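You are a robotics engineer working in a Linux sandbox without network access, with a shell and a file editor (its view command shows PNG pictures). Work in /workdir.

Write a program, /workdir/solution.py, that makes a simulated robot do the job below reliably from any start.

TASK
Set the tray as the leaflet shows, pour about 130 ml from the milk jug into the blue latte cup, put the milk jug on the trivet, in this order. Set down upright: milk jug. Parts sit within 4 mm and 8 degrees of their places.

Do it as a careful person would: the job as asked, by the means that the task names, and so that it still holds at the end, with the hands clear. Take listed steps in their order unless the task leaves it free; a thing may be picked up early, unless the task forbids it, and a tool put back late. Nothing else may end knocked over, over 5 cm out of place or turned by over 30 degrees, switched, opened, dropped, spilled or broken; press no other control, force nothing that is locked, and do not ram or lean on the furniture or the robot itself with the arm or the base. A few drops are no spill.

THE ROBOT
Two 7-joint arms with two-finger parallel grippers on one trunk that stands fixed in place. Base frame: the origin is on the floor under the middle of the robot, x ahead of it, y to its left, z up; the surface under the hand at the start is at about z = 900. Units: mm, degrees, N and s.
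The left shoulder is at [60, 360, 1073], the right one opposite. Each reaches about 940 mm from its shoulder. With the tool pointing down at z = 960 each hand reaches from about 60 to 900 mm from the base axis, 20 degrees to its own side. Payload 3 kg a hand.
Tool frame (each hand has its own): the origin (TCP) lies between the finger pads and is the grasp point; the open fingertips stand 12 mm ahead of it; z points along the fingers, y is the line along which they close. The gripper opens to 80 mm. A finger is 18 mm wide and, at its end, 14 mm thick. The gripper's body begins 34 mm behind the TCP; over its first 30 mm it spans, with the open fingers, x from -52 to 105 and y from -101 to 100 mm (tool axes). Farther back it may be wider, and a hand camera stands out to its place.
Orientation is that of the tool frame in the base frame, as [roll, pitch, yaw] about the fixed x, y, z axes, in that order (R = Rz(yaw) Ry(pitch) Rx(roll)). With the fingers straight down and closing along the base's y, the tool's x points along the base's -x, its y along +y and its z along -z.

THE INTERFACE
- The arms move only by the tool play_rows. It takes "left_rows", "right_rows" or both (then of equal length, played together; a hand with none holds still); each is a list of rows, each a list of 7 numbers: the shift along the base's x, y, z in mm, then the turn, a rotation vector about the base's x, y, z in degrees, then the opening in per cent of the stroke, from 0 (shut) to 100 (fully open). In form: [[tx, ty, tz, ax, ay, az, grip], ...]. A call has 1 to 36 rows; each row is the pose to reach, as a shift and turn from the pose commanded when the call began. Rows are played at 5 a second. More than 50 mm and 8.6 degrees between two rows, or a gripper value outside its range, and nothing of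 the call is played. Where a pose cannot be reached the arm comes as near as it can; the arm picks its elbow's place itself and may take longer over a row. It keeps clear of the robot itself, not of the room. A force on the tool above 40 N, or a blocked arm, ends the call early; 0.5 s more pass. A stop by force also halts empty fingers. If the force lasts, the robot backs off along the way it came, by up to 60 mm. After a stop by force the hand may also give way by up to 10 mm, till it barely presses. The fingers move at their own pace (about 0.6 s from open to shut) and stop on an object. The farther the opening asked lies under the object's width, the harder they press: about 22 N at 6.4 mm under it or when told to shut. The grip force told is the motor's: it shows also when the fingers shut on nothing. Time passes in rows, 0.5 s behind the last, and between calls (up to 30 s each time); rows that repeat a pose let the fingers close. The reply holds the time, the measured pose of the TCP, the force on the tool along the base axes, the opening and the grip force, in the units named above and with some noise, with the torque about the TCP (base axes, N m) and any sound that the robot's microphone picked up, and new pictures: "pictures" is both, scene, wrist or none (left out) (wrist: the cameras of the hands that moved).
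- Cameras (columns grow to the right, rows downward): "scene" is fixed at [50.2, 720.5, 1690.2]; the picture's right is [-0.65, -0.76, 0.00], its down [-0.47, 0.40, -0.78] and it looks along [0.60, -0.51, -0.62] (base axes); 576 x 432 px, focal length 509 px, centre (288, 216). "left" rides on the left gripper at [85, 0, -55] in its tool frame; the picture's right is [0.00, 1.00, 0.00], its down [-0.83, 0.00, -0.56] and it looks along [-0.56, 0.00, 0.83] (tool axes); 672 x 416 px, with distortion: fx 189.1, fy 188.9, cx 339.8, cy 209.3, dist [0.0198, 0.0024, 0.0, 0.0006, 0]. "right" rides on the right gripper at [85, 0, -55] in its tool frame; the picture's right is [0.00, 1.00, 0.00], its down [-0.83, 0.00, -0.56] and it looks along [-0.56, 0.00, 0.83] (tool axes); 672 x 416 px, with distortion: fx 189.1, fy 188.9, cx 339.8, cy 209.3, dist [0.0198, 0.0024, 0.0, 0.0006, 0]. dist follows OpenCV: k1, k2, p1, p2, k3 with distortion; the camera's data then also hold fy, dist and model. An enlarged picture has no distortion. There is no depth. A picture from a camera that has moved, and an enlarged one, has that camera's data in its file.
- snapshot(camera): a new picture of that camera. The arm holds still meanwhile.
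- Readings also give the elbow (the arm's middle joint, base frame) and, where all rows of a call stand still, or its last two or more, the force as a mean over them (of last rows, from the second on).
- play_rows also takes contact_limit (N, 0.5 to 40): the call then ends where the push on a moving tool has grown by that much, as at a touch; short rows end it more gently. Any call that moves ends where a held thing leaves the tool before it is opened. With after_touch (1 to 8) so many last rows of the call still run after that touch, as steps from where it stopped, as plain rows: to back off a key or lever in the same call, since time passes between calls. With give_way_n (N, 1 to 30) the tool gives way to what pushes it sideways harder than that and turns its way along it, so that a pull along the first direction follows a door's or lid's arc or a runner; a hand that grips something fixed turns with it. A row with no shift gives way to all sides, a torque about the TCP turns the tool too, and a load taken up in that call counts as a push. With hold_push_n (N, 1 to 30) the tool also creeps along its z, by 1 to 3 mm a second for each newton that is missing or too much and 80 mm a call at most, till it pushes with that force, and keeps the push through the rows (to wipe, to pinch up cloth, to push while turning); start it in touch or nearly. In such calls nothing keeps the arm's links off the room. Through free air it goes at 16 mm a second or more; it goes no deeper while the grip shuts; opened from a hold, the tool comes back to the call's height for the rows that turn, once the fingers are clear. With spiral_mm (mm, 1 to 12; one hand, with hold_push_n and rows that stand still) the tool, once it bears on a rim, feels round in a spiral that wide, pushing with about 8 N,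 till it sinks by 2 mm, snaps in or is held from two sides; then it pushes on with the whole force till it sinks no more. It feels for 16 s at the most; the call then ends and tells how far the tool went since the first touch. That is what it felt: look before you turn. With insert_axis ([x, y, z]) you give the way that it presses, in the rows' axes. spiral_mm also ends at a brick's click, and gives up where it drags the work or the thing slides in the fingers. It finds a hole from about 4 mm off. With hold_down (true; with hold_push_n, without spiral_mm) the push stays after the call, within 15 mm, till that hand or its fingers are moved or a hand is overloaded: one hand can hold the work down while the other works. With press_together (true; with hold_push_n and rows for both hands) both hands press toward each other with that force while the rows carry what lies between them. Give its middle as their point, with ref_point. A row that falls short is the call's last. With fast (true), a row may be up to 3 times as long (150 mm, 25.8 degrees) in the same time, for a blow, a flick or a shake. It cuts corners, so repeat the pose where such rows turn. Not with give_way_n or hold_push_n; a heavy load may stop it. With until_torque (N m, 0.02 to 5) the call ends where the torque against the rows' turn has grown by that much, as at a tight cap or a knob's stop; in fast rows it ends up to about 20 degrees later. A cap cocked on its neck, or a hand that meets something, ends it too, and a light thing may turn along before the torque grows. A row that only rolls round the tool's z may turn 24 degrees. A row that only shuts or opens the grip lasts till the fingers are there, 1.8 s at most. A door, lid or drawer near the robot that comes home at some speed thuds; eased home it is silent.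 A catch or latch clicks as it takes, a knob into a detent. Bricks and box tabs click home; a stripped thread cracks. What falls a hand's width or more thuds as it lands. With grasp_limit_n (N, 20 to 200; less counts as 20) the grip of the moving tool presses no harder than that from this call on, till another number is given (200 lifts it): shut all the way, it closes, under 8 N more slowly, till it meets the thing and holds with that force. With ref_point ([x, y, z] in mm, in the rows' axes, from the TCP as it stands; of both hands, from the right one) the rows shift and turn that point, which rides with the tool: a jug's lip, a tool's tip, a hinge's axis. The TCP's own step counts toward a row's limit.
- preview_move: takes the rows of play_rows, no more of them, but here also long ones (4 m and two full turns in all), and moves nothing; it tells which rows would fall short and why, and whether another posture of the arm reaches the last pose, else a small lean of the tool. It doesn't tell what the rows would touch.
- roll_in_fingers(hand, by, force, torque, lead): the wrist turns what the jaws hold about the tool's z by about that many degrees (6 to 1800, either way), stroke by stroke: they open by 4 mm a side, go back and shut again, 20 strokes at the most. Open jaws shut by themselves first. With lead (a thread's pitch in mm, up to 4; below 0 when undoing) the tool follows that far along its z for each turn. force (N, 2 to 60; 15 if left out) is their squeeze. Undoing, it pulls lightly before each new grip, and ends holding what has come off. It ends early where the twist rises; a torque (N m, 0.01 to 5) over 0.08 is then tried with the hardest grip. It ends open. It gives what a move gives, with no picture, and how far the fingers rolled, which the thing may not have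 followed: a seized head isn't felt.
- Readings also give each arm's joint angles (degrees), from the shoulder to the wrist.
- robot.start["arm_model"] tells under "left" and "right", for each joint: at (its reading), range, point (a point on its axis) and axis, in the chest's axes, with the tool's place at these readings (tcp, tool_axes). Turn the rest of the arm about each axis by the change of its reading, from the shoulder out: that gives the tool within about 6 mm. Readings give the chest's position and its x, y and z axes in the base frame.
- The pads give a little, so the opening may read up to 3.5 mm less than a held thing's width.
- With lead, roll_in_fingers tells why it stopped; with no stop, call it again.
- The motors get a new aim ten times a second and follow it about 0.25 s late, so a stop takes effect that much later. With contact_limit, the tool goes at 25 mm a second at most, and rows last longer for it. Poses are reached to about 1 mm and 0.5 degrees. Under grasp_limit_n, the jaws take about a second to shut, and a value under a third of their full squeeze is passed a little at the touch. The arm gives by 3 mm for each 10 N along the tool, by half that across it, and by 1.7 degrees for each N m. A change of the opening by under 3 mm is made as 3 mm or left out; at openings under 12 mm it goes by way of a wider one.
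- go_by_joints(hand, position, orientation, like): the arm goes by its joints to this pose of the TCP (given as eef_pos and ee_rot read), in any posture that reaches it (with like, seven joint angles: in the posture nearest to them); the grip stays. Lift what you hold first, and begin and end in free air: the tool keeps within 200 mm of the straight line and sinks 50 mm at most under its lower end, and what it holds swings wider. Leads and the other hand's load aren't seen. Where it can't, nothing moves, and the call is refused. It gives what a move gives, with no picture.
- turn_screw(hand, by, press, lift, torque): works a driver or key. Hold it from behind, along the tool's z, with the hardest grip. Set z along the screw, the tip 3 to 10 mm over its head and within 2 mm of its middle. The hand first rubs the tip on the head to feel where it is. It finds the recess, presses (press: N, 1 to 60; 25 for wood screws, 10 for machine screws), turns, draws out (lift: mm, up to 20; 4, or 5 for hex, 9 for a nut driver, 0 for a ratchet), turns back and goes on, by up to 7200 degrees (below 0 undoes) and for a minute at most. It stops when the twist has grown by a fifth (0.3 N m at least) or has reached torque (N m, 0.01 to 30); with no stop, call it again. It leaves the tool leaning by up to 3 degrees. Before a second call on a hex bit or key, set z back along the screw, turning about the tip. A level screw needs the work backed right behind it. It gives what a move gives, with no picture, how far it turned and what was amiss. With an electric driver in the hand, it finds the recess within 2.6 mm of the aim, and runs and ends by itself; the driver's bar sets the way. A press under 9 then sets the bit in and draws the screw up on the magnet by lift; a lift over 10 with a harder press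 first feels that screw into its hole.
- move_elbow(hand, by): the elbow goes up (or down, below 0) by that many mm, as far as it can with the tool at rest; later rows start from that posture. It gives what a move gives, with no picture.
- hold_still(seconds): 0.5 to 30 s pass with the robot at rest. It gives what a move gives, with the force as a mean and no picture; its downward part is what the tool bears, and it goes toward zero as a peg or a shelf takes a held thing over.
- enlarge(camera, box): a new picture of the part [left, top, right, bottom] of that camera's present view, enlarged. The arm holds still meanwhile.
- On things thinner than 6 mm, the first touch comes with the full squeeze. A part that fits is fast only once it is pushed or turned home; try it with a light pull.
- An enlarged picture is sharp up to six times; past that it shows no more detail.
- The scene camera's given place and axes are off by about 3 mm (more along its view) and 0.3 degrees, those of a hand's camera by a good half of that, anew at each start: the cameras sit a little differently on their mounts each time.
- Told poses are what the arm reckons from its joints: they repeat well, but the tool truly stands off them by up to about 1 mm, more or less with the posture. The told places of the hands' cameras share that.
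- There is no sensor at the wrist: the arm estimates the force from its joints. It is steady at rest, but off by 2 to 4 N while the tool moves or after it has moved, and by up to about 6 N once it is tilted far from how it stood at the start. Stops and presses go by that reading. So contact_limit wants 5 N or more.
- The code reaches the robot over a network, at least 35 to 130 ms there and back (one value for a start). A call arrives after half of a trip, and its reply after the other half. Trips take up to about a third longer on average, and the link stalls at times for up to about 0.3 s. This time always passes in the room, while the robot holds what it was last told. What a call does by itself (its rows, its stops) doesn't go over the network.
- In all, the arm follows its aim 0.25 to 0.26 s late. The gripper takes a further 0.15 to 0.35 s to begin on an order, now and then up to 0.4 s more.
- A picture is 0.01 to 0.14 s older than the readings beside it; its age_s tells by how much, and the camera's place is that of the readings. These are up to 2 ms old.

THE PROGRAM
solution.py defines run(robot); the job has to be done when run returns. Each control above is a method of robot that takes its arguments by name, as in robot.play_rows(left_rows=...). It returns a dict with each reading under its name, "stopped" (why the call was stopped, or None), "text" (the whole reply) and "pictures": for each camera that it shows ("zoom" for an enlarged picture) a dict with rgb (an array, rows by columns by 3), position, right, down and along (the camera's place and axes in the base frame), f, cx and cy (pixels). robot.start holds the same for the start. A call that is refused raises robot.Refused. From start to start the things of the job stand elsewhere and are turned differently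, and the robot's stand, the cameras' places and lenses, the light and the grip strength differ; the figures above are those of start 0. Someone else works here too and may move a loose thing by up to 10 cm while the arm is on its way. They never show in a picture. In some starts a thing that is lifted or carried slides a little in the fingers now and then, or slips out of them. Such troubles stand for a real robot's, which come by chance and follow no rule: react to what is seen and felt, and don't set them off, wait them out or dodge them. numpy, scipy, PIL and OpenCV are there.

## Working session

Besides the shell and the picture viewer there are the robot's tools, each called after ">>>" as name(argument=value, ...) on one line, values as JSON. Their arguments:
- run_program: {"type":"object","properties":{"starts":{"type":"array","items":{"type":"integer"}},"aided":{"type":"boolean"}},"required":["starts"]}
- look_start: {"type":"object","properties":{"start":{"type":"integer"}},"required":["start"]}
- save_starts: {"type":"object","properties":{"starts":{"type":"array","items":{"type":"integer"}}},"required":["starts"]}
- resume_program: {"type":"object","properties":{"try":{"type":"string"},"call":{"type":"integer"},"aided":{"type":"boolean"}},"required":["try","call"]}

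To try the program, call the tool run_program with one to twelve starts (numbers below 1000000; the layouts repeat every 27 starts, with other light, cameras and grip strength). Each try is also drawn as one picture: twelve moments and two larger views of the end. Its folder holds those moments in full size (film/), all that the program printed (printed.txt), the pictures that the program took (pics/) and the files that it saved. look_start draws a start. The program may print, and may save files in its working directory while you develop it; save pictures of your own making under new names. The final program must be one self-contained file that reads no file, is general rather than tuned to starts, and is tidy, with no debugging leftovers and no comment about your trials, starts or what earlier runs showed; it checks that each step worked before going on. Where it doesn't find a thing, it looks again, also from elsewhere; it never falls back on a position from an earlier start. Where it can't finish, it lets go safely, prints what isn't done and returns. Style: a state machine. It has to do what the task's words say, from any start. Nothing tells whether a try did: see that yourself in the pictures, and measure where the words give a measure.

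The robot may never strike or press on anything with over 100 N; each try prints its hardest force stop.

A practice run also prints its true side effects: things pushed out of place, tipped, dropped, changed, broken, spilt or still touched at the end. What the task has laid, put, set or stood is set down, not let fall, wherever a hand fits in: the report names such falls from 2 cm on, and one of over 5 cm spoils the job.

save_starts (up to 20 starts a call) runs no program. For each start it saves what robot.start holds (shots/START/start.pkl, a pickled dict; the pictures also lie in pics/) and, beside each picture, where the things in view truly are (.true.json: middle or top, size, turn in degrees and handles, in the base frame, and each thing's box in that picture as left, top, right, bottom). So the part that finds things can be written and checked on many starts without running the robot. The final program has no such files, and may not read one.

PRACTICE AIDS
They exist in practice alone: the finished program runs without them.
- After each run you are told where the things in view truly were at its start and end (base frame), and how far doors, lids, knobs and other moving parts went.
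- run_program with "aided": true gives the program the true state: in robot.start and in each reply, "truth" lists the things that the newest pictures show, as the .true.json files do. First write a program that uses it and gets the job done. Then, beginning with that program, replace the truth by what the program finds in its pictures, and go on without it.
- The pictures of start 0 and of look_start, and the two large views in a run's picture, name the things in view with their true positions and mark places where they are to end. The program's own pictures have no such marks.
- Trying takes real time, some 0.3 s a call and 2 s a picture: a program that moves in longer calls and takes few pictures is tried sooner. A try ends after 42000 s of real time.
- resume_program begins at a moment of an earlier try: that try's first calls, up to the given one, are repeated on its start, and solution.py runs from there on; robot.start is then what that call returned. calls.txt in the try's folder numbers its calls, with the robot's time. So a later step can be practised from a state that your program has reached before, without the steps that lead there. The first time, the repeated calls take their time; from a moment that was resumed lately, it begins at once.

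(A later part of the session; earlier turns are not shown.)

>>> run_program(starts=[0,1,2,3,4,5,6,7,8,9,10,11], aided=true)

```text
start 0: the program ran to its end; ended at 19 s after 42 calls; force stops 0; side effects: none; picture: runs/013_start0/film.png
truly, at the start (base frame, mm): serving board middle [594.0, 74.0, 908.0], turned -93.0 degrees; latte saucer middle [707.0, -218.0, 920.0], turned 81.0 degrees; blue latte cup middle [776.0, 134.0, 932.0], turned 110.0 degrees; biscuit dish middle [632.0, -361.0, 921.0], turned 99.0 degrees; sugar dish middle [577.0, -161.0, 919.0], turned -8.0 degrees; almond biscuit middle [615.0, -464.0, 916.0], turned -100.0 degrees; sugar lump middle [725.0, -440.0, 918.0], turned -141.0 degrees; latte spoon middle [553.0, -261.0, 923.0], turned -90.0 degrees; milk jug middle [765.0, -13.0, 955.0], turned -118.0 degrees; trivet middle [898.0, -185.0, 904.0], turned -176.0 degrees; crockery board middle [635.0, -302.0, 909.0], turned -90.0 degrees; power button middle [902.0, 174.0, 1192.0], slid to -0.0 (shut 0.0, open 2.0); dose dial middle [893.0, 131.0, 1176.0], turned to 60.0 degrees (shut 0.0, open 60.0); grind button middle [896.0, 174.0, 1168.0], slid to -0.0 (shut 0.0, open 2.0)
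truly, at the end (base frame, mm): serving board middle [594.0, 74.0, 908.0], turned -93.0 degrees; latte saucer middle [707.0, -218.0, 920.0], turned 81.0 degrees; blue latte cup middle [776.0, 134.0, 932.0], turned 110.0 degrees; biscuit dish middle [632.0, -361.0, 921.0], turned 99.0 degrees; sugar dish middle [577.0, -161.0, 919.0], turned -8.0 degrees; almond biscuit middle [615.0, -464.0, 916.0], turned -100.0 degrees; sugar lump middle [725.0, -440.0, 918.0], turned -141.0 degrees; latte spoon middle [553.0, -261.0, 923.0], turned -90.0 degrees; milk jug middle [765.0, -13.0, 955.0], turned -118.0 degrees; trivet middle [898.0, -185.0, 904.0], turned -176.0 degrees; crockery board middle [635.0, -302.0, 909.0], turned -90.0 degrees; two-cup button middle [899.0, 24.0, 1180.0], slid to -0.0 (shut 0.0, open 2.0)
truly, parts that move: power button slides from 0 (shut) to 2 (open) mm: -0 at the start, -0 to -0 on the way, -0 at the end; dose dial turns from 0 (shut) to 60 (open) degrees: 60 at the start, 60 to 60 on the way, 60 at the end; grind button slides from 0 (shut) to 2 (open) mm: -0 at the start, -0 to -0 on the way, -0 at the end; program button slides from 0 (shut) to 2 (open) mm: -0 at the start, -0 to -0 on the way, -0 at the end; one-cup button slides from 0 (shut) to 2 (open) mm: -0 at the start, -0 to -0 on the way, -0 at the end; two-cup button slides from 0 (shut) to 2 (open) mm: -0 at the start, -0 to -0 on the way, -0 at the end; steam wand turns from 0 (shut) to 45 (open) degrees: -0 at the start, -0 to -0 on the way, -0 at the end
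left eye [ 554.  224. 1340.] [ 553.8  224.2 1340. ] tilt 0 [ 24.  -2.   0.  89.  -0.  93. -66.]
right eye [ 554. -156. 1340.] [ 554.2 -156.  1340. ] tilt 15 [ 8. 15. 10. 69. 12. 99. 19.]
right eye [ 524. -496. 1300.] [ 524.3 -496.  1360.1] tilt 15 [-13.  11.  -5.  70.  12. 110. -15.]
left eye [ 524.  -96. 1300.] [ 524.   -95.  1360.7] tilt 30 [  38.   -1.   16.   97.  -26.   67. -119.]
[('crockery board', [635.0, -302.0, 909.0]), ('power button', [902.0, 174.0, 1192.0])]

start 1: the program ran to its end; ended at 19 s after 42 calls; force stops 0; side effects: none; picture: runs/013_start1/film.png
truly, at the start (base frame, mm): serving board middle [551.0, 275.0, 908.0], turned -90.0 degrees; latte saucer middle [624.0, -42.0, 920.0], turned -95.0 degrees; blue latte cup middle [726.0, 334.0, 932.0], turned 110.0 degrees; biscuit dish middle [672.0, -238.0, 921.0], turned -81.0 degrees; sugar dish middle [459.0, -162.0, 919.0], turned 9.0 degrees; almond biscuit middle [567.0, -254.0, 920.0], turned -68.0 degrees; sugar lump middle [531.0, -165.0, 918.0], turned -125.0 degrees; latte spoon middle [502.0, -64.0, 923.0], turned -95.0 degrees; milk jug middle [710.0, 179.0, 955.0], turned -104.0 degrees; trivet middle [808.0, 24.0, 904.0], turned -93.0 degrees; grind button middle [846.0, 374.0, 1168.0], slid to -0.0 (shut 0.0, open 2.0); dose dial middle [843.0, 331.0, 1176.0], turned to 60.0 degrees (shut 0.0, open 60.0); power button middle [852.0, 374.0, 1192.0], slid to -0.0 (shut 0.0, open 2.0); program button middle [849.0, 286.0, 1180.0], slid to -0.0 (shut 0.0, open 2.0); one-cup button middle [849.0, 255.0, 1180.0], slid to -0.0 (shut 0.0, open 2.0); two-cup button middle [849.0, 224.0, 1180.0], slid to -0.0 (shut 0.0, open 2.0)
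truly, at the end (base frame, mm): serving board middle [551.0, 275.0, 908.0], turned -90.0 degrees; latte saucer middle [624.0, -42.0, 920.0], turned -95.0 degrees; blue latte cup middle [726.0, 334.0, 932.0], turned 110.0 degrees; biscuit dish middle [672.0, -238.0, 921.0], turned -81.0 degrees; sugar dish middle [459.0, -162.0, 919.0], turned 9.0 degrees; almond biscuit middle [567.0, -254.0, 920.0], turned -68.0 degrees; sugar lump middle [531.0, -165.0, 918.0], turned -125.0 degrees; latte spoon middle [502.0, -64.0, 923.0], turned -95.0 degrees; milk jug middle [710.0, 179.0, 955.0], turned -104.0 degrees; trivet middle [808.0, 24.0, 904.0], turned -93.0 degrees; crockery board middle [580.0, -110.0, 909.0], turned -95.0 degrees; two-cup button middle [849.0, 224.0, 1180.0], slid to -0.0 (shut 0.0, open 2.0)
truly, parts that move: grind button slides from 0 (shut) to 2 (open) mm: -0 at the start, -0 to -0 on the way, -0 at the end; dose dial turns from 0 (shut) to 60 (open) degrees: 60 at the start, 60 to 60 on the way, 60 at the end; power button slides from 0 (shut) to 2 (open) mm: -0 at the start, -0 to -0 on the way, -0 at the end; program button slides from 0 (shut) to 2 (open) mm: -0 at the start, -0 to -0 on the way, -0 at the end; one-cup button slides from 0 (shut) to 2 (open) mm: -0 at the start, -0 to -0 on the way, -0 at the end; two-cup button slides from 0 (shut) to 2 (open) mm: -0 at the start, -0 to -0 on the way, -0 at the end; steam wand turns from 0 (shut) to 45 (open) degrees: -0 at the start, -0 to -0 on the way, -0 at the end
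left eye [ 511.  425. 1340.] [ 511.   425.1 1339.7] tilt 0 [ 18. -18. -12. 106.  -4.  92. -84.]
right eye [ 511.   45. 1340.] [ 510.5   44.9 1340.5] tilt 15 [ 28.  28.  10.  50.  10. 100.  38.]
right eye [ 481. -295. 1300.] [ 481.4 -295.6 1359.7] tilt 15 [  6.  -4.  -3.  89.  14. 101.   5.]
left eye [ 481.  105. 1300.] [ 480.1  104.  1359.8] tilt 0 [ 30.  -0.   9.  84.   0.  96. -51.]
[('crockery board', [580.0, -110.0, 909.0]), ('power button', [852.0, 374.0, 1192.0])]

start 2: the program crashed; ended at 0 s after 1 calls; force stops 0; side effects: none; picture: runs/013_start2/film.png
truly, at the start (base frame, mm): serving board middle [445.0, 214.0, 908.0], turned -92.0 degrees; latte saucer middle [534.0, -75.0, 920.0], turned -93.0 degrees; blue latte cup middle [626.0, 284.0, 932.0], turned 110.0 degrees; biscuit dish middle [599.0, -217.0, 921.0], turned 119.0 degrees; sugar dish middle [476.0, -200.0, 919.0], turned -93.0 degrees; almond biscuit middle [462.0, -306.0, 917.0], turned 21.0 degrees; sugar lump middle [347.0, -308.0, 908.0], turned -138.0 degrees; latte spoon middle [412.0, -100.0, 923.0], turned -93.0 degrees; milk jug middle [615.0, 136.0, 955.0], turned -118.0 degrees; trivet middle [719.0, -27.0, 904.0], turned -84.0 degrees; power button middle [752.0, 324.0, 1192.0], slid to -0.0 (shut 0.0, open 2.0); dose dial middle [743.0, 281.0, 1176.0], turned to 60.0 degrees (shut 0.0, open 60.0); grind button middle [746.0, 324.0, 1168.0], slid to -0.0 (shut 0.0, open 2.0); program button middle [749.0, 236.0, 1180.0], slid to -0.0 (shut 0.0, open 2.0); one-cup button middle [749.0, 205.0, 1180.0], slid to -0.0 (shut 0.0, open 2.0); two-cup button middle [749.0, 174.0, 1180.0], slid to -0.0 (shut 0.0, open 2.0)
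truly, at the end (base frame, mm): serving board middle [445.0, 214.0, 908.0], turned -92.0 degrees; latte saucer middle [534.0, -75.0, 920.0], turned -93.0 degrees; blue latte cup middle [626.0, 284.0, 932.0], turned 110.0 degrees; biscuit dish middle [599.0, -217.0, 921.0], turned 119.0 degrees; sugar dish middle [476.0, -200.0, 919.0], turned -93.0 degrees; almond biscuit middle [462.0, -306.0, 917.0], turned 21.0 degrees; sugar lump middle [347.0, -308.0, 908.0], turned -138.0 degrees; latte spoon middle [412.0, -100.0, 923.0], turned -93.0 degrees; milk jug middle [615.0, 136.0, 955.0], turned -118.0 degrees; trivet middle [719.0, -27.0, 904.0], turned -84.0 degrees; power button middle [752.0, 324.0, 1192.0], slid to -0.0 (shut 0.0, open 2.0); dose dial middle [743.0, 281.0, 1176.0], turned to 60.0 degrees (shut 0.0, open 60.0); grind button middle [746.0, 324.0, 1168.0], slid to -0.0 (shut 0.0, open 2.0); program button middle [749.0, 236.0, 1180.0], slid to -0.0 (shut 0.0, open 2.0); one-cup button middle [749.0, 205.0, 1180.0], slid to -0.0 (shut 0.0, open 2.0); two-cup button middle [749.0, 174.0, 1180.0], slid to -0.0 (shut 0.0, open 2.0)
truly, parts that move: power button slides from 0 (shut) to 2 (open) mm: -0 at the start, -0 to -0 on the way, -0 at the end; dose dial turns from 0 (shut) to 60 (open) degrees: 60 at the start, 60 to 60 on the way, 60 at the end; grind button slides from 0 (shut) to 2 (open) mm: -0 at the start, -0 to -0 on the way, -0 at the end; program button slides from 0 (shut) to 2 (open) mm: -0 at the start, -0 to -0 on the way, -0 at the end; one-cup button slides from 0 (shut) to 2 (open) mm: -0 at the start, -0 to -0 on the way, -0 at the end; two-cup button slides from 0 (shut) to 2 (open) mm: -0 at the start, -0 to -0 on the way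, -0 at the end
Traceback (most recent call last):
  File "solution.py", line 609, in run
    try: main(link)
         ~~~~^^^^^^
  File "solution.py", line 752, in main
    x.go(L.arm,shift(400,300,1290)@EMPTY); x.go(R.arm,shift(400,-120,1290)@EMPTY)
    ~~~~^^^^^^^^^^^^^^^^^^^^^^^^^^^^^^^^^
  File "solution.py", line 644, in go
    arm.follow(path,pace)
    ~~~~~~~~~~^^^^^^^^^^^
  File "solution.py", line 363, in follow
    stopped = self.play(poses, **({"contact_limit": touch} if touch else {}))
  File "solution.py", line 340, in play
    return self.link.call("play_rows", **{f"{self.side}_rows": rows.round(3).tolist()}, **options)["stopped"]
           ~~~~~~~~~~~~~~^^^^^^^^^^^^^^^^^^^^^^^^^^^^^^^^^^^^^^^^^^^^^^^^^^^^^^^^^^^^^^^^^^^^^^^^^
  File "solution.py", line 588, in call
    r=super().call(name,**a); s.n+=1; s.note(r)
  File "solution.py", line 299, in call
    raise Trouble(f"{name} was refused: {refusal}") from None
<run_path>.Trouble: play_rows was refused: 100.125 is not a number from 0 to 100

start 3: the program ran to its end; ended at 20 s after 42 calls; force stops 0; side effects: none; picture: runs/013_start3/film.png
truly, at the start (base frame, mm): serving board middle [485.0, 225.0, 908.0], turned -92.0 degrees; latte saucer middle [560.0, -66.0, 920.0], turned -90.0 degrees; blue latte cup middle [666.0, 290.0, 932.0], turned 104.0 degrees; biscuit dish middle [596.0, -301.0, 918.0], turned -113.0 degrees; sugar dish middle [652.0, -205.0, 915.0], turned -84.0 degrees; almond biscuit middle [466.0, -304.0, 915.0], turned -118.0 degrees; sugar lump middle [461.0, -206.0, 918.0], turned 119.0 degrees; latte spoon middle [440.0, -97.0, 923.0], turned -90.0 degrees; milk jug middle [666.0, 127.0, 955.0], turned -113.0 degrees; trivet middle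 [747.0, -74.0, 904.0], turned -46.0 degrees; dose dial middle [793.0, 281.0, 1176.0], turned to 60.0 degrees (shut 0.0, open 60.0); power button middle [802.0, 324.0, 1192.0], slid to -0.0 (shut 0.0, open 2.0); program button middle [799.0, 236.0, 1180.0], slid to -0.0 (shut 0.0, open 2.0); grind button middle [796.0, 324.0, 1168.0], slid to -0.0 (shut 0.0, open 2.0); one-cup button middle [799.0, 205.0, 1180.0], slid to -0.0 (shut 0.0, open 2.0); two-cup button middle [799.0, 174.0, 1180.0], slid to -0.0 (shut 0.0, open 2.0)
truly, at the end (base frame, mm): serving board middle [485.0, 225.0, 908.0], turned -92.0 degrees; latte saucer middle [560.0, -66.0, 920.0], turned -90.0 degrees; blue latte cup middle [666.0, 290.0, 932.0], turned 104.0 degrees; biscuit dish middle [596.0, -301.0, 918.0], turned -113.0 degrees; sugar dish middle [652.0, -205.0, 915.0], turned -84.0 degrees; almond biscuit middle [466.0, -304.0, 915.0], turned -118.0 degrees; sugar lump middle [461.0, -206.0, 918.0], turned 119.0 degrees; latte spoon middle [440.0, -97.0, 923.0], turned -90.0 degrees; milk jug middle [666.0, 127.0, 955.0], turned -113.0 degrees; trivet middle [747.0, -74.0, 904.0], turned -46.0 degrees; crockery board middle [522.0, -138.0, 909.0], turned -90.0 degrees
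truly, parts that move: dose dial turns from 0 (shut) to 60 (open) degrees: 60 at the start, 60 to 60 on the way, 60 at the end; power button slides from 0 (shut) to 2 (open) mm: -0 at the start, -0 to -0 on the way, -0 at the end; program button slides from 0 (shut) to 2 (open) mm: -0 at the start, -0 to -0 on the way, -0 at the end; grind button slides from 0 (shut) to 2 (open) mm: -0 at the start, -0 to -0 on the way, -0 at the end; one-cup button slides from 0 (shut) to 2 (open) mm: -0 at the start, -0 to -0 on the way, -0 at the end; two-cup button slides from 0 (shut) to 2 (open) mm: -0 at the start, -0 to -0 on the way, -0 at the end; steam wand turns from 0 (shut) to 45 (open) degrees: -0 at the start, -0 to -0 on the way, -0 at the end
left eye [ 445.  375. 1340.] [ 445.1  374.6 1339.7] tilt 0 [ 24. -29. -10. 115.  -4.  93. -75.]
right eye [ 445.   -5. 1340.] [ 444.5   -5.9 1340. ] tilt 15 [22.  6. 12. 82. 13. 91. 35.]
right eye [ 415. -345. 1300.] [ 416.1 -343.3 1360.6] tilt 15 [  6. -16.  -7. 102.  11. 102.   1.]
left eye [ 415.   55. 1300.] [ 414.8   54.9 1360. ] tilt 0 [ 34.  -3.  13.  87.   1.  96. -43.]
[('crockery board', [522.0, -138.0, 909.0]), ('power button', [802.0, 324.0, 1192.0])]

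start 4: the program crashed; ended at 0 s after 1 calls; force stops 0; side effects: none; picture: runs/013_start4/film.png
truly, at the start (base frame, mm): serving board middle [545.0, 176.0, 908.0], turned -89.0 degrees; latte saucer middle [648.0, -140.0, 920.0], turned -159.0 degrees; blue latte cup middle [725.0, 233.0, 932.0], turned 106.0 degrees; biscuit dish middle [656.0, -269.0, 921.0], turned -85.0 degrees; sugar dish middle [569.0, -327.0, 919.0], turned 155.0 degrees; almond biscuit middle [680.0, -346.0, 920.0], turned -93.0 degrees; sugar lump middle [514.0, -99.0, 918.0], turned 118.0 degrees; latte spoon middle [493.0, -185.0, 923.0], turned -85.0 degrees; milk jug middle [715.0, 86.0, 955.0], turned -118.0 degrees; trivet middle [856.0, -96.0, 904.0], turned 101.0 degrees; dose dial middle [843.0, 231.0, 1176.0], turned to 60.0 degrees (shut 0.0, open 60.0); power button middle [852.0, 274.0, 1192.0], slid to -0.0 (shut 0.0, open 2.0); grind button middle [846.0, 274.0, 1168.0], slid to -0.0 (shut 0.0, open 2.0); program button middle [849.0, 186.0, 1180.0], slid to -0.0 (shut 0.0, open 2.0); one-cup button middle [849.0, 155.0, 1180.0], slid to -0.0 (shut 0.0, open 2.0); two-cup button middle [849.0, 124.0, 1180.0], slid to -0.0 (shut 0.0, open 2.0)
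truly, at the end (base frame, mm): serving board middle [545.0, 176.0, 908.0], turned -89.0 degrees; latte saucer middle [648.0, -140.0, 920.0], turned -159.0 degrees; blue latte cup middle [725.0, 233.0, 932.0], turned 106.0 degrees; biscuit dish middle [656.0, -269.0, 921.0], turned -85.0 degrees; sugar dish middle [569.0, -327.0, 919.0], turned 155.0 degrees; almond biscuit middle [680.0, -346.0, 920.0], turned -93.0 degrees; sugar lump middle [514.0, -99.0, 918.0], turned 118.0 degrees; latte spoon middle [493.0, -185.0, 923.0], turned -85.0 degrees; milk jug middle [715.0, 86.0, 955.0], turned -118.0 degrees; trivet middle [856.0, -96.0, 904.0], turned 101.0 degrees; dose dial middle [843.0, 231.0, 1176.0], turned to 60.0 degrees (shut 0.0, open 60.0); power button middle [852.0, 274.0, 1192.0], slid to -0.0 (shut 0.0, open 2.0); grind button middle [846.0, 274.0, 1168.0], slid to -0.0 (shut 0.0, open 2.0); program button middle [849.0, 186.0, 1180.0], slid to -0.0 (shut 0.0, open 2.0); one-cup button middle [849.0, 155.0, 1180.0], slid to -0.0 (shut 0.0, open 2.0); two-cup button middle [849.0, 124.0, 1180.0], slid to -0.0 (shut 0.0, open 2.0)
truly, parts that move: dose dial turns from 0 (shut) to 60 (open) degrees: 60 at the start, 60 to 60 on the way, 60 at the end; power button slides from 0 (shut) to 2 (open) mm: -0 at the start, -0 to -0 on the way, -0 at the end; grind button slides from 0 (shut) to 2 (open) mm: -0 at the start, -0 to -0 on the way, -0 at the end; program button slides from 0 (shut) to 2 (open) mm: -0 at the start, -0 to -0 on the way, -0 at the end; one-cup button slides from 0 (shut) to 2 (open) mm: -0 at the start, -0 to -0 on the way, -0 at the end; two-cup button slides from 0 (shut) to 2 (open) mm: -0 at the start, -0 to -0 on the way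, -0 at the end
Traceback (most recent call last):
  File "solution.py", line 609, in run
    try: main(link)
         ~~~~^^^^^^
  File "solution.py", line 752, in main
    x.go(L.arm,shift(400,300,1290)@EMPTY); x.go(R.arm,shift(400,-120,1290)@EMPTY)
    ~~~~^^^^^^^^^^^^^^^^^^^^^^^^^^^^^^^^^
  File "solution.py", line 644, in go
    arm.follow(path,pace)
    ~~~~~~~~~~^^^^^^^^^^^
  File "solution.py", line 363, in follow
    stopped = self.play(poses, **({"contact_limit": touch} if touch else {}))
  File "solution.py", line 340, in play
    return self.link.call("play_rows", **{f"{self.side}_rows": rows.round(3).tolist()}, **options)["stopped"]
           ~~~~~~~~~~~~~~^^^^^^^^^^^^^^^^^^^^^^^^^^^^^^^^^^^^^^^^^^^^^^^^^^^^^^^^^^^^^^^^^^^^^^^^^
  File "solution.py", line 588, in call
    r=super().call(name,**a); s.n+=1; s.note(r)
  File "solution.py", line 299, in call
    raise Trouble(f"{name} was refused: {refusal}") from None
<run_path>.Trouble: play_rows was refused: 100.25 is not a number from 0 to 100

start 5: the program ran to its end; ended at 19 s after 42 calls; force stops 0; side effects: none; picture: runs/013_start5/film.png
truly, at the start (base frame, mm): serving board middle [600.0, 262.0, 908.0], turned -90.0 degrees; latte saucer middle [696.0, -21.0, 920.0], turned 124.0 degrees; blue latte cup middle [776.0, 334.0, 932.0], turned 110.0 degrees; biscuit dish middle [740.0, -196.0, 921.0], turned 175.0 degrees; sugar dish middle [584.0, -263.0, 915.0], turned 31.0 degrees; almond biscuit middle [645.0, -186.0, 920.0], turned 52.0 degrees; sugar lump middle [522.0, 8.0, 918.0], turned 94.0 degrees; latte spoon middle [556.0, -58.0, 923.0], turned -90.0 degrees; milk jug middle [765.0, 186.0, 955.0], turned -118.0 degrees; trivet middle [908.0, 8.0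, 904.0], turned -73.0 degrees; crockery board middle [639.0, -98.0, 909.0], turned -90.0 degrees
truly, at the end (base frame, mm): serving board middle [600.0, 262.0, 908.0], turned -90.0 degrees; latte saucer middle [696.0, -21.0, 920.0], turned 124.0 degrees; blue latte cup middle [776.0, 334.0, 932.0], turned 110.0 degrees; biscuit dish middle [740.0, -196.0, 921.0], turned 175.0 degrees; sugar dish middle [584.0, -263.0, 915.0], turned 31.0 degrees; almond biscuit middle [645.0, -186.0, 920.0], turned 52.0 degrees; sugar lump middle [522.0, 8.0, 918.0], turned 94.0 degrees; latte spoon middle [556.0, -58.0, 923.0], turned -90.0 degrees; milk jug middle [765.0, 186.0, 955.0], turned -118.0 degrees; trivet middle [908.0, 8.0, 904.0], turned -73.0 degrees; crockery board middle [639.0, -98.0, 909.0], turned -90.0 degrees; two-cup button middle [899.0, 224.0, 1180.0], slid to -0.0 (shut 0.0, open 2.0)
truly, parts that move: dose dial turns from 0 (shut) to 60 (open) degrees: 60 at the start, 60 to 60 on the way, 60 at the end; program button slides from 0 (shut) to 2 (open) mm: -0 at the start, -0 to -0 on the way, -0 at the end; power button slides from 0 (shut) to 2 (open) mm: -0 at the start, -0 to -0 on the way, -0 at the end; grind button slides from 0 (shut) to 2 (open) mm: -0 at the start, -0 to -0 on the way, -0 at the end; one-cup button slides from 0 (shut) to 2 (open) mm: -0 at the start, -0 to -0 on the way, -0 at the end; two-cup button slides from 0 (shut) to 2 (open) mm: -0 at the start, -0 to -0 on the way, -0 at the end
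left eye [ 560.  412. 1340.] [ 560.7  411.5 1339.3] tilt 0 [ 16.  -9. -10.  97.  -2.  92. -85.]
right eye [ 560.   32. 1340.] [ 560.1   32.8 1340.3] tilt 15 [ 32.  25.  18.  54.  -4.  87. -44.]
right eye [ 530. -308. 1300.] [ 529.9 -308.7 1360. ] tilt 15 [  4.   6.  -3.  78.  14. 103.   4.]
left eye [ 530.   92. 1300.] [ 529.7   92.7 1360.2] tilt 0 [ 30.   9.   8.  72.  -1.  99. -52.]
[('crockery board', [639.0, -98.0, 909.0]), ('power button', [902.0, 374.0, 1192.0])]

start 6: the program ran to its end; ended at 18 s after 42 calls; force stops 0; side effects: none; picture: runs/013_start6/film.png
truly, at the start (base frame, mm): serving board middle [605.0, 110.0, 908.0], turned -90.0 degrees; latte saucer middle [712.0, -182.0, 920.0], turned 95.0 degrees; blue latte cup middle [776.0, 184.0, 932.0], turned 110.0 degrees; biscuit dish middle [521.0, -103.0, 921.0], turned -1.0 degrees; sugar dish middle [525.0, -414.0, 915.0], turned -150.0 degrees; almond biscuit middle [624.0, -300.0, 920.0], turned 46.0 degrees; sugar lump middle [753.0, -368.0, 918.0], turned 178.0 degrees; latte spoon middle [558.0, -206.0, 923.0], turned -87.0 degrees; milk jug middle [765.0, 36.0, 955.0], turned -118.0 degrees; trivet middle [893.0, -134.0, 904.0], turned -91.0 degrees; dose dial middle [893.0, 181.0, 1176.0], turned to 60.0 degrees (shut 0.0, open 60.0); program button middle [899.0, 136.0, 1180.0], slid to -0.0 (shut 0.0, open 2.0); one-cup button middle [899.0, 105.0, 1180.0], slid to -0.0 (shut 0.0, open 2.0); power button middle [902.0, 224.0, 1192.0], slid to -0.0 (shut 0.0, open 2.0); two-cup button middle [899.0, 74.0, 1180.0], slid to -0.0 (shut 0.0, open 2.0); grind button middle [896.0, 224.0, 1168.0], slid to -0.0 (shut 0.0, open 2.0)
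truly, at the end (base frame, mm): serving board middle [605.0, 110.0, 908.0], turned -90.0 degrees; latte saucer middle [712.0, -182.0, 920.0], turned 95.0 degrees; blue latte cup middle [776.0, 184.0, 932.0], turned 110.0 degrees; biscuit dish middle [521.0, -103.0, 921.0], turned -1.0 degrees; sugar dish middle [525.0, -414.0, 915.0], turned -150.0 degrees; almond biscuit middle [624.0, -300.0, 920.0], turned 46.0 degrees; sugar lump middle [753.0, -368.0, 918.0], turned 178.0 degrees; latte spoon middle [558.0, -206.0, 923.0], turned -87.0 degrees; milk jug middle [765.0, 36.0, 955.0], turned -118.0 degrees; trivet middle [893.0, -134.0, 904.0], turned -91.0 degrees; two-cup button middle [899.0, 74.0, 1180.0], slid to -0.0 (shut 0.0, open 2.0); one-cup button middle [899.0, 105.0, 1180.0], slid to -0.0 (shut 0.0, open 2.0); steam wand middle [907.0, 53.0, 1097.0], turned to -0.0 degrees (shut 0.0, open 45.0); program button middle [899.0, 136.0, 1180.0], slid to -0.0 (shut 0.0, open 2.0); crockery board middle [642.0, -243.0, 909.0], turned -87.0 degrees; steam dial middle [968.0, 24.0, 1185.0], turned to 0.0 degrees (shut 0.0, open 60.0)
truly, parts that move: dose dial turns from 0 (shut) to 60 (open) degrees: 60 at the start, 60 to 60 on the way, 60 at the end; program button slides from 0 (shut) to 2 (open) mm: -0 at the start, -0 to -0 on the way, -0 at the end; one-cup button slides from 0 (shut) to 2 (open) mm: -0 at the start, -0 to -0 on the way, -0 at the end; power button slides from 0 (shut) to 2 (open) mm: -0 at the start, -0 to -0 on the way, -0 at the end; two-cup button slides from 0 (shut) to 2 (open) mm: -0 at the start, -0 to -0 on the way, -0 at the end; grind button slides from 0 (shut) to 2 (open) mm: -0 at the start, -0 to -0 on the way, -0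 at the end; steam wand turns from 0 (shut) to 45 (open) degrees: -0 at the start, -0 to -0 on the way, -0 at the end; steam dial turns from 0 (shut) to 60 (open) degrees: 0 at the start, 0 to 0 on the way, 0 at the end
left eye [ 565.  260. 1340.] [ 564.1  259.6 1339.8] tilt 0 [ 24.  -2.  -4.  90.  -0.  93. -70.]
right eye [ 565. -120. 1340.] [ 564.9 -120.5 1340. ] tilt 15 [ 12.  21.  10.  61.  11. 101.  22.]
right eye [ 535. -460. 1300.] [ 534.9 -459.4 1359.8] tilt 15 [-10.  11.  -3.  70.  12. 109. -11.]
left eye [ 535.  -60. 1300.] [ 533.5  -60.7 1299.6] tilt 15 [34. 33. -1. 49. 16. 97. 35.]
[('crockery board', [642.0, -243.0, 909.0]), ('power button', [902.0, 224.0, 1192.0])]

start 7: the program ran to its end; ended at 18 s after 42 calls; force stops 0; side effects: none; picture: runs/013_start7/film.png
truly, at the start (base frame, mm): serving board middle [593.0, 64.0, 908.0], turned -89.0 degrees; latte saucer middle [668.0, -223.0, 920.0], turned -90.0 degrees; blue latte cup middle [776.0, 134.0, 932.0], turned 110.0 degrees; biscuit dish middle [512.0, -449.0, 921.0], turned 175.0 degrees; sugar dish middle [540.0, -151.0, 919.0], turned -105.0 degrees; almond biscuit middle [500.0, -334.0, 915.0], turned 14.0 degrees; sugar lump middle [622.0, -409.0, 918.0], turned 149.0 degrees; latte spoon middle [548.0, -255.0, 923.0], turned -90.0 degrees; milk jug middle [765.0, -14.0, 955.0], turned -118.0 degrees; trivet middle [847.0, -198.0, 904.0], turned 39.0 degrees; crockery board middle [630.0, -295.0, 909.0], turned -90.0 degrees
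truly, at the end (base frame, mm): serving board middle [593.0, 64.0, 908.0], turned -89.0 degrees; latte saucer middle [668.0, -223.0, 920.0], turned -90.0 degrees; blue latte cup middle [776.0, 134.0, 932.0], turned 110.0 degrees; biscuit dish middle [512.0, -449.0, 921.0], turned 175.0 degrees; sugar dish middle [540.0, -151.0, 919.0], turned -105.0 degrees; almond biscuit middle [500.0, -334.0, 915.0], turned 14.0 degrees; sugar lump middle [622.0, -409.0, 918.0], turned 149.0 degrees; latte spoon middle [548.0, -255.0, 923.0], turned -90.0 degrees; milk jug middle [765.0, -14.0, 955.0], turned -118.0 degrees; trivet middle [847.0, -198.0, 904.0], turned 39.0 degrees; crockery board middle [630.0, -295.0, 909.0], turned -90.0 degrees
truly, parts that move: dose dial turns from 0 (shut) to 60 (open) degrees: 60 at the start, 60 to 60 on the way, 60 at the end; program button slides from 0 (shut) to 2 (open) mm: -0 at the start, -0 to -0 on the way, -0 at the end; power button slides from 0 (shut) to 2 (open) mm: -0 at the start, -0 to -0 on the way, -0 at the end; grind button slides from 0 (shut) to 2 (open) mm: -0 at the start, -0 to -0 on the way, -0 at the end; one-cup button slides from 0 (shut) to 2 (open) mm: -0 at the start, -0 to -0 on the way, -0 at the end; two-cup button slides from 0 (shut) to 2 (open) mm: -0 at the start, -0 to -0 on the way, -0 at the end; steam wand turns from 0 (shut) to 45 (open) degrees: -0 at the start, -0 to -0 on the way, -0 at the end
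left eye [ 553.  214. 1340.] [ 553.3  213.6 1340. ] tilt 0 [ 28.  -1.  -3.  88.  -0.  93. -65.]
right eye [ 553. -166. 1340.] [ 553.2 -165.6 1339.4] tilt 15 [10. 14.  6. 70. 13. 99. 18.]
right eye [ 523. -506. 1300.] [ 522.2 -506.3 1360.6] tilt 15 [-11.  11.  -9.  69.  12. 111. -16.]
left eye [ 523. -106. 1300.] [ 523.2 -105.9 1359.9] tilt 30 [  42.    1.   12.   95.  -27.   68. -118.]
[('crockery board', [630.0, -295.0, 909.0]), ('power button', [902.0, 174.0, 1192.0])]

start 8: the program ran to its end; ended at 21 s after 42 calls; force stops 0; side effects: none; picture: runs/013_start8/film.png
truly, at the start (base frame, mm): serving board middle [605.0, 210.0, 908.0], turned -90.0 degrees; latte saucer middle [706.0, -70.0, 920.0], turned -63.0 degrees; blue latte cup middle [776.0, 284.0, 932.0], turned 110.0 degrees; biscuit dish middle [706.0, -237.0, 921.0], turned 171.0 degrees; sugar dish middle [623.0, -209.0, 919.0], turned -86.0 degrees; almond biscuit middle [630.0, -283.0, 920.0], turned -116.0 degrees; sugar lump middle [752.0, -312.0, 912.0], turned -31.0 degrees; latte spoon middle [546.0, -118.0, 923.0], turned -86.0 degrees; milk jug middle [765.0, 136.0, 955.0], turned -118.0 degrees; trivet middle [882.0, -23.0, 904.0], turned -92.0 degrees; crockery board middle [631.0, -152.0, 909.0], turned -86.0 degrees; grind button middle [896.0, 324.0, 1168.0], slid to -0.0 (shut 0.0, open 2.0); power button middle [902.0, 324.0, 1192.0], slid to -0.0 (shut 0.0, open 2.0)
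truly, at the end (base frame, mm): serving board middle [605.0, 210.0, 908.0], turned -90.0 degrees; latte saucer middle [706.0, -70.0, 920.0], turned -63.0 degrees; blue latte cup middle [776.0, 284.0, 932.0], turned 110.0 degrees; biscuit dish middle [706.0, -237.0, 921.0], turned 171.0 degrees; sugar dish middle [623.0, -209.0, 919.0], turned -86.0 degrees; almond biscuit middle [630.0, -283.0, 920.0], turned -116.0 degrees; sugar lump middle [752.0, -312.0, 912.0], turned -31.0 degrees; latte spoon middle [546.0, -118.0, 923.0], turned -86.0 degrees; milk jug middle [765.0, 136.0, 955.0], turned -118.0 degrees; trivet middle [882.0, -23.0, 904.0], turned -92.0 degrees; crockery board middle [631.0, -152.0, 909.0], turned -86.0 degrees; two-cup button middle [899.0, 174.0, 1180.0], slid to -0.0 (shut 0.0, open 2.0)
truly, parts that move: grind button slides from 0 (shut) to 2 (open) mm: -0 at the start, -0 to -0 on the way, -0 at the end; power button slides from 0 (shut) to 2 (open) mm: -0 at the start, -0 to -0 on the way, -0 at the end; one-cup button slides from 0 (shut) to 2 (open) mm: -0 at the start, -0 to -0 on the way, -0 at the end; two-cup button slides from 0 (shut) to 2 (open) mm: -0 at the start, -0 to -0 on the way, -0 at the end; steam wand turns from 0 (shut) to 45 (open) degrees: -0 at the start, -0 to -0 on the way, -0 at the end; steam dial turns from 0 (shut) to 60 (open) degrees: 0 at the start, 0 to 0 on the way, 0 at the end; dose dial turns from 0 (shut) to 60 (open) degrees: 60 at the start, 60 to 60 on the way, 60 at the end; program button slides from 0 (shut) to 2 (open) mm: -0 at the start, -0 to -0 on the way, -0 at the end
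left eye [ 565.  360. 1340.] [ 564.9  359.4 1340.1] tilt 0 [ 18.  -7.  -8.  95.  -1.  92. -80.]
right eye [ 565.  -20. 1340.] [ 565.3  -19.4 1340.5] tilt 15 [ 30.  25.  14.  54. -16.  90. -19.]
right eye [ 535. -360. 1300.] [ 535.  -359.9 1360.6] tilt 15 [  0.   7.  -4.  75.  14. 105.  -1.]
left eye [ 535.   40. 1300.] [ 533.9   40.1 1360.9] tilt 0 [ 34.  19.   9.  58.  -3. 103. -48.]
[('crockery board', [631.0, -152.0, 909.0]), ('power button', [902.0, 324.0, 1192.0])]

start 9: the program ran to its end; ended at 22 s after 42 calls; force stops 0; side effects: none; picture: runs/013_start9/film.png
truly, at the start (base frame, mm): serving board middle [539.0, 60.0, 908.0], turned -87.0 degrees; latte saucer middle [630.0, -227.0, 920.0], turned -94.0 degrees; blue latte cup middle [726.0, 134.0, 932.0], turned 110.0 degrees; biscuit dish middle [685.0, -439.0, 921.0], turned 29.0 degrees; sugar dish middle [588.0, -343.0, 919.0], turned 166.0 degrees; almond biscuit middle [594.0, -421.0, 920.0], turned -40.0 degrees; sugar lump middle [673.0, -367.0, 918.0], turned -110.0 degrees; latte spoon middle [508.0, -250.0, 923.0], turned -94.0 degrees; milk jug middle [715.0, -14.0, 955.0], turned -118.0 degrees; trivet middle [836.0, -227.0, 904.0], turned -105.0 degrees; dose dial middle [843.0, 131.0, 1176.0], turned to 60.0 degrees (shut 0.0, open 60.0); power button middle [852.0, 174.0, 1192.0], slid to -0.0 (shut 0.0, open 2.0); grind button middle [846.0, 174.0, 1168.0], slid to -0.0 (shut 0.0, open 2.0); program button middle [849.0, 86.0, 1180.0], slid to -0.0 (shut 0.0, open 2.0); one-cup button middle [849.0, 55.0, 1180.0], slid to -0.0 (shut 0.0, open 2.0); two-cup button middle [849.0, 24.0, 1180.0], slid to -0.0 (shut 0.0, open 2.0)
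truly, at the end (base frame, mm): serving board middle [539.0, 60.0, 908.0], turned -87.0 degrees; latte saucer middle [630.0, -227.0, 920.0], turned -94.0 degrees; blue latte cup middle [726.0, 134.0, 932.0], turned 110.0 degrees; biscuit dish middle [685.0, -439.0, 921.0], turned 29.0 degrees; sugar dish middle [588.0, -343.0, 919.0], turned 166.0 degrees; almond biscuit middle [594.0, -421.0, 920.0], turned -40.0 degrees; sugar lump middle [673.0, -367.0, 918.0], turned -110.0 degrees; latte spoon middle [508.0, -250.0, 923.0], turned -94.0 degrees; milk jug middle [715.0, -14.0, 955.0], turned -118.0 degrees; trivet middle [836.0, -227.0, 904.0], turned -105.0 degrees; two-cup button middle [849.0, 24.0, 1180.0], slid to -0.0 (shut 0.0, open 2.0); one-cup button middle [849.0, 55.0, 1180.0], slid to -0.0 (shut 0.0, open 2.0); steam wand middle [857.0, 3.0, 1097.0], turned to -0.0 degrees (shut 0.0, open 45.0); program button middle [849.0, 86.0, 1180.0], slid to -0.0 (shut 0.0, open 2.0); crockery board middle [587.0, -296.0, 909.0], turned -94.0 degrees; steam dial middle [918.0, -26.0, 1185.0], turned to 0.0 degrees (shut 0.0, open 60.0)
truly, parts that move: dose dial turns from 0 (shut) to 60 (open) degrees: 60 at the start, 60 to 60 on the way, 60 at the end; power button slides from 0 (shut) to 2 (open) mm: -0 at the start, -0 to -0 on the way, -0 at the end; grind button slides from 0 (shut) to 2 (open) mm: -0 at the start, -0 to -0 on the way, -0 at the end; program button slides from 0 (shut) to 2 (open) mm: -0 at the start, -0 to -0 on the way, -0 at the end; one-cup button slides from 0 (shut) to 2 (open) mm: -0 at the start, -0 to -0 on the way, -0 at the end; two-cup button slides from 0 (shut) to 2 (open) mm: -0 at the start, -0 to -0 on the way, -0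 at the end; steam wand turns from 0 (shut) to 45 (open) degrees: -0 at the start, -0 to -0 on the way, -0 at the end; steam dial turns from 0 (shut) to 60 (open) degrees: 0 at the start, 0 to 0 on the way, 0 at the end
left eye [ 499.  210. 1340.] [ 498.7  209.4 1340.3] tilt 0 [ 34. -10.  -5.  98.  -1.  92. -61.]
right eye [ 499. -170. 1340.] [ 499.2 -169.4 1339.7] tilt 15 [10.  3.  7. 85. 14. 96. 17.]
right eye [ 469. -510. 1300.] [ 468.6 -510.2 1359.7] tilt 15 [ -8.   0. -12.  83.  10. 108. -18.]
left eye [ 469. -110. 1300.] [ 468.  -109.9 1300.2] tilt 15 [40. 25.  0. 61. 15. 91. 41.]
[('crockery board', [587.0, -296.0, 909.0]), ('power button', [852.0, 174.0, 1192.0])]

start 10: the program ran to its end; ended at 18 s after 42 calls; force stops 0; side effects: none; picture: runs/013_start10/film.png
truly, at the start (base frame, mm): serving board middle [594.0, 177.0, 908.0], turned -89.0 degrees; latte saucer middle [649.0, -128.0, 920.0], turned -91.0 degrees; blue latte cup middle [776.0, 234.0, 932.0], turned 110.0 degrees; biscuit dish middle [738.0, -270.0, 918.0], turned -131.0 degrees; sugar dish middle [537.0, -361.0, 916.0], turned 170.0 degrees; almond biscuit middle [639.0, -251.0, 920.0], turned 165.0 degrees; sugar lump middle [545.0, -249.0, 918.0], turned 81.0 degrees; latte spoon middle [528.0, -158.0, 923.0], turned -91.0 degrees; milk jug middle [765.0, 86.0, 955.0], turned -118.0 degrees; trivet middle [855.0, -115.0, 904.0], turned 169.0 degrees; crockery board middle [610.0, -199.0, 909.0], turned -91.0 degrees; dose dial middle [893.0, 231.0, 1176.0], turned to 60.0 degrees (shut 0.0, open 60.0); grind button middle [896.0, 274.0, 1168.0], slid to -0.0 (shut 0.0, open 2.0); power button middle [902.0, 274.0, 1192.0], slid to -0.0 (shut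 0.0, open 2.0); program button middle [899.0, 186.0, 1180.0], slid to -0.0 (shut 0.0, open 2.0); one-cup button middle [899.0, 155.0, 1180.0], slid to -0.0 (shut 0.0, open 2.0)
truly, at the end (base frame, mm): serving board middle [594.0, 177.0, 908.0], turned -89.0 degrees; latte saucer middle [649.0, -128.0, 920.0], turned -91.0 degrees; blue latte cup middle [776.0, 234.0, 932.0], turned 110.0 degrees; biscuit dish middle [738.0, -270.0, 918.0], turned -131.0 degrees; sugar dish middle [537.0, -361.0, 916.0], turned 170.0 degrees; almond biscuit middle [639.0, -251.0, 920.0], turned 165.0 degrees; sugar lump middle [545.0, -249.0, 918.0], turned 81.0 degrees; latte spoon middle [528.0, -158.0, 923.0], turned -91.0 degrees; milk jug middle [765.0, 86.0, 955.0], turned -118.0 degrees; trivet middle [855.0, -115.0, 904.0], turned 169.0 degrees; crockery board middle [610.0, -199.0, 909.0], turned -91.0 degrees; two-cup button middle [899.0, 124.0, 1180.0], slid to -0.0 (shut 0.0, open 2.0)
truly, parts that move: dose dial turns from 0 (shut) to 60 (open) degrees: 60 at the start, 60 to 60 on the way, 60 at the end; grind button slides from 0 (shut) to 2 (open) mm: -0 at the start, -0 to -0 on the way, -0 at the end; power button slides from 0 (shut) to 2 (open) mm: -0 at the start, -0 to -0 on the way, -0 at the end; program button slides from 0 (shut) to 2 (open) mm: -0 at the start, -0 to -0 on the way, -0 at the end; one-cup button slides from 0 (shut) to 2 (open) mm: -0 at the start, -0 to -0 on the way, -0 at the end; two-cup button slides from 0 (shut) to 2 (open) mm: -0 at the start, -0 to -0 on the way, -0 at the end; steam wand turns from 0 (shut) to 45 (open) degrees: -0 at the start, -0 to -0 on the way, -0 at the end
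left eye [ 554.  327. 1340.] [ 554.5  326.9 1340.1] tilt 0 [ 20.  -8.  -6.  96.  -1.  92. -76.]
right eye [ 554.  -53. 1340.] [ 554.1  -52.4 1340.8] tilt 15 [ 14.  26.  16.  54.   8. 101.  30.]
right eye [ 524. -393. 1300.] [ 523.3 -393.1 1360.1] tilt 15 [ -9.   5.   2.  78.  12. 106.  -4.]
left eye [ 524.    7. 1300.] [ 523.8    6.8 1360.6] tilt 0 [ 37.  24.  10.  50.  -4. 106. -45.]
[('crockery board', [610.0, -199.0, 909.0]), ('power button', [902.0, 274.0, 1192.0])]

start 11: the program ran to its end; ended at 17 s after 42 calls; force stops 0; side effects: none; picture: runs/013_start11/film.png
truly, at the start (base frame, mm): serving board middle [505.0, 110.0, 908.0], turned -90.0 degrees; latte saucer middle [593.0, -165.0, 920.0], turned -89.0 degrees; blue latte cup middle [676.0, 184.0, 932.0], turned 110.0 degrees; biscuit dish middle [646.0, -293.0, 921.0], turned -113.0 degrees; sugar dish middle [427.0, -400.0, 915.0], turned -40.0 degrees; almond biscuit middle [589.0, -406.0, 915.0], turned 78.0 degrees; sugar lump middle [514.0, -269.0, 918.0], turned 162.0 degrees; latte spoon middle [473.0, -198.0, 923.0], turned -89.0 degrees; milk jug middle [665.0, 36.0, 955.0], turned -118.0 degrees; trivet middle [794.0, -143.0, 904.0], turned 27.0 degrees; dose dial middle [793.0, 181.0, 1176.0], turned to 60.0 degrees (shut 0.0, open 60.0); program button middle [799.0, 136.0, 1180.0], slid to -0.0 (shut 0.0, open 2.0); grind button middle [796.0, 224.0, 1168.0], slid to -0.0 (shut 0.0, open 2.0); power button middle [802.0, 224.0, 1192.0], slid to -0.0 (shut 0.0, open 2.0); one-cup button middle [799.0, 105.0, 1180.0], slid to -0.0 (shut 0.0, open 2.0); two-cup button middle [799.0, 74.0, 1180.0], slid to -0.0 (shut 0.0, open 2.0)
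truly, at the end (base frame, mm): serving board middle [505.0, 110.0, 908.0], turned -90.0 degrees; latte saucer middle [593.0, -165.0, 920.0], turned -89.0 degrees; blue latte cup middle [676.0, 184.0, 932.0], turned 110.0 degrees; biscuit dish middle [646.0, -293.0, 921.0], turned -113.0 degrees; sugar dish middle [427.0, -400.0, 915.0], turned -40.0 degrees; almond biscuit middle [589.0, -406.0, 915.0], turned 78.0 degrees; sugar lump middle [514.0, -269.0, 918.0], turned 162.0 degrees; latte spoon middle [473.0, -198.0, 923.0], turned -89.0 degrees; milk jug middle [665.0, 36.0, 955.0], turned -118.0 degrees; trivet middle [794.0, -143.0, 904.0], turned 27.0 degrees; crockery board middle [555.0, -238.0, 909.0], turned -89.0 degrees; two-cup button middle [799.0, 74.0, 1180.0], slid to -0.0 (shut 0.0, open 2.0)
truly, parts that move: dose dial turns from 0 (shut) to 60 (open) degrees: 60 at the start, 60 to 60 on the way, 60 at the end; program button slides from 0 (shut) to 2 (open) mm: -0 at the start, -0 to -0 on the way, -0 at the end; grind button slides from 0 (shut) to 2 (open) mm: -0 at the start, -0 to -0 on the way, -0 at the end; power button slides from 0 (shut) to 2 (open) mm: -0 at the start, -0 to -0 on the way, -0 at the end; one-cup button slides from 0 (shut) to 2 (open) mm: -0 at the start, -0 to -0 on the way, -0 at the end; two-cup button slides from 0 (shut) to 2 (open) mm: -0 at the start, -0 to -0 on the way, -0 at the end
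left eye [ 465.  260. 1340.] [ 465.1  259.8 1339.6] tilt 0 [ 30. -19.  -4. 107.  -1.  92. -64.]
right eye [ 465. -120. 1340.] [ 464.8 -120.  1340.4] tilt 15 [10. -1. 12. 90. 15. 93. 22.]
right eye [ 435. -460. 1300.] [ 435.1 -460.6 1359.3] tilt 15 [ -6.  -9.  -9.  94.  10. 105. -13.]
left eye [ 435.  -60. 1300.] [ 434.2  -61.  1360.5] tilt 0 [ 45.  21.  13.  55.  -5. 104. -34.]
[('crockery board', [555.0, -238.0, 909.0]), ('power button', [802.0, 224.0, 1192.0]), ('service leaflet', [609.0, 551.0, 1033.0])]
```

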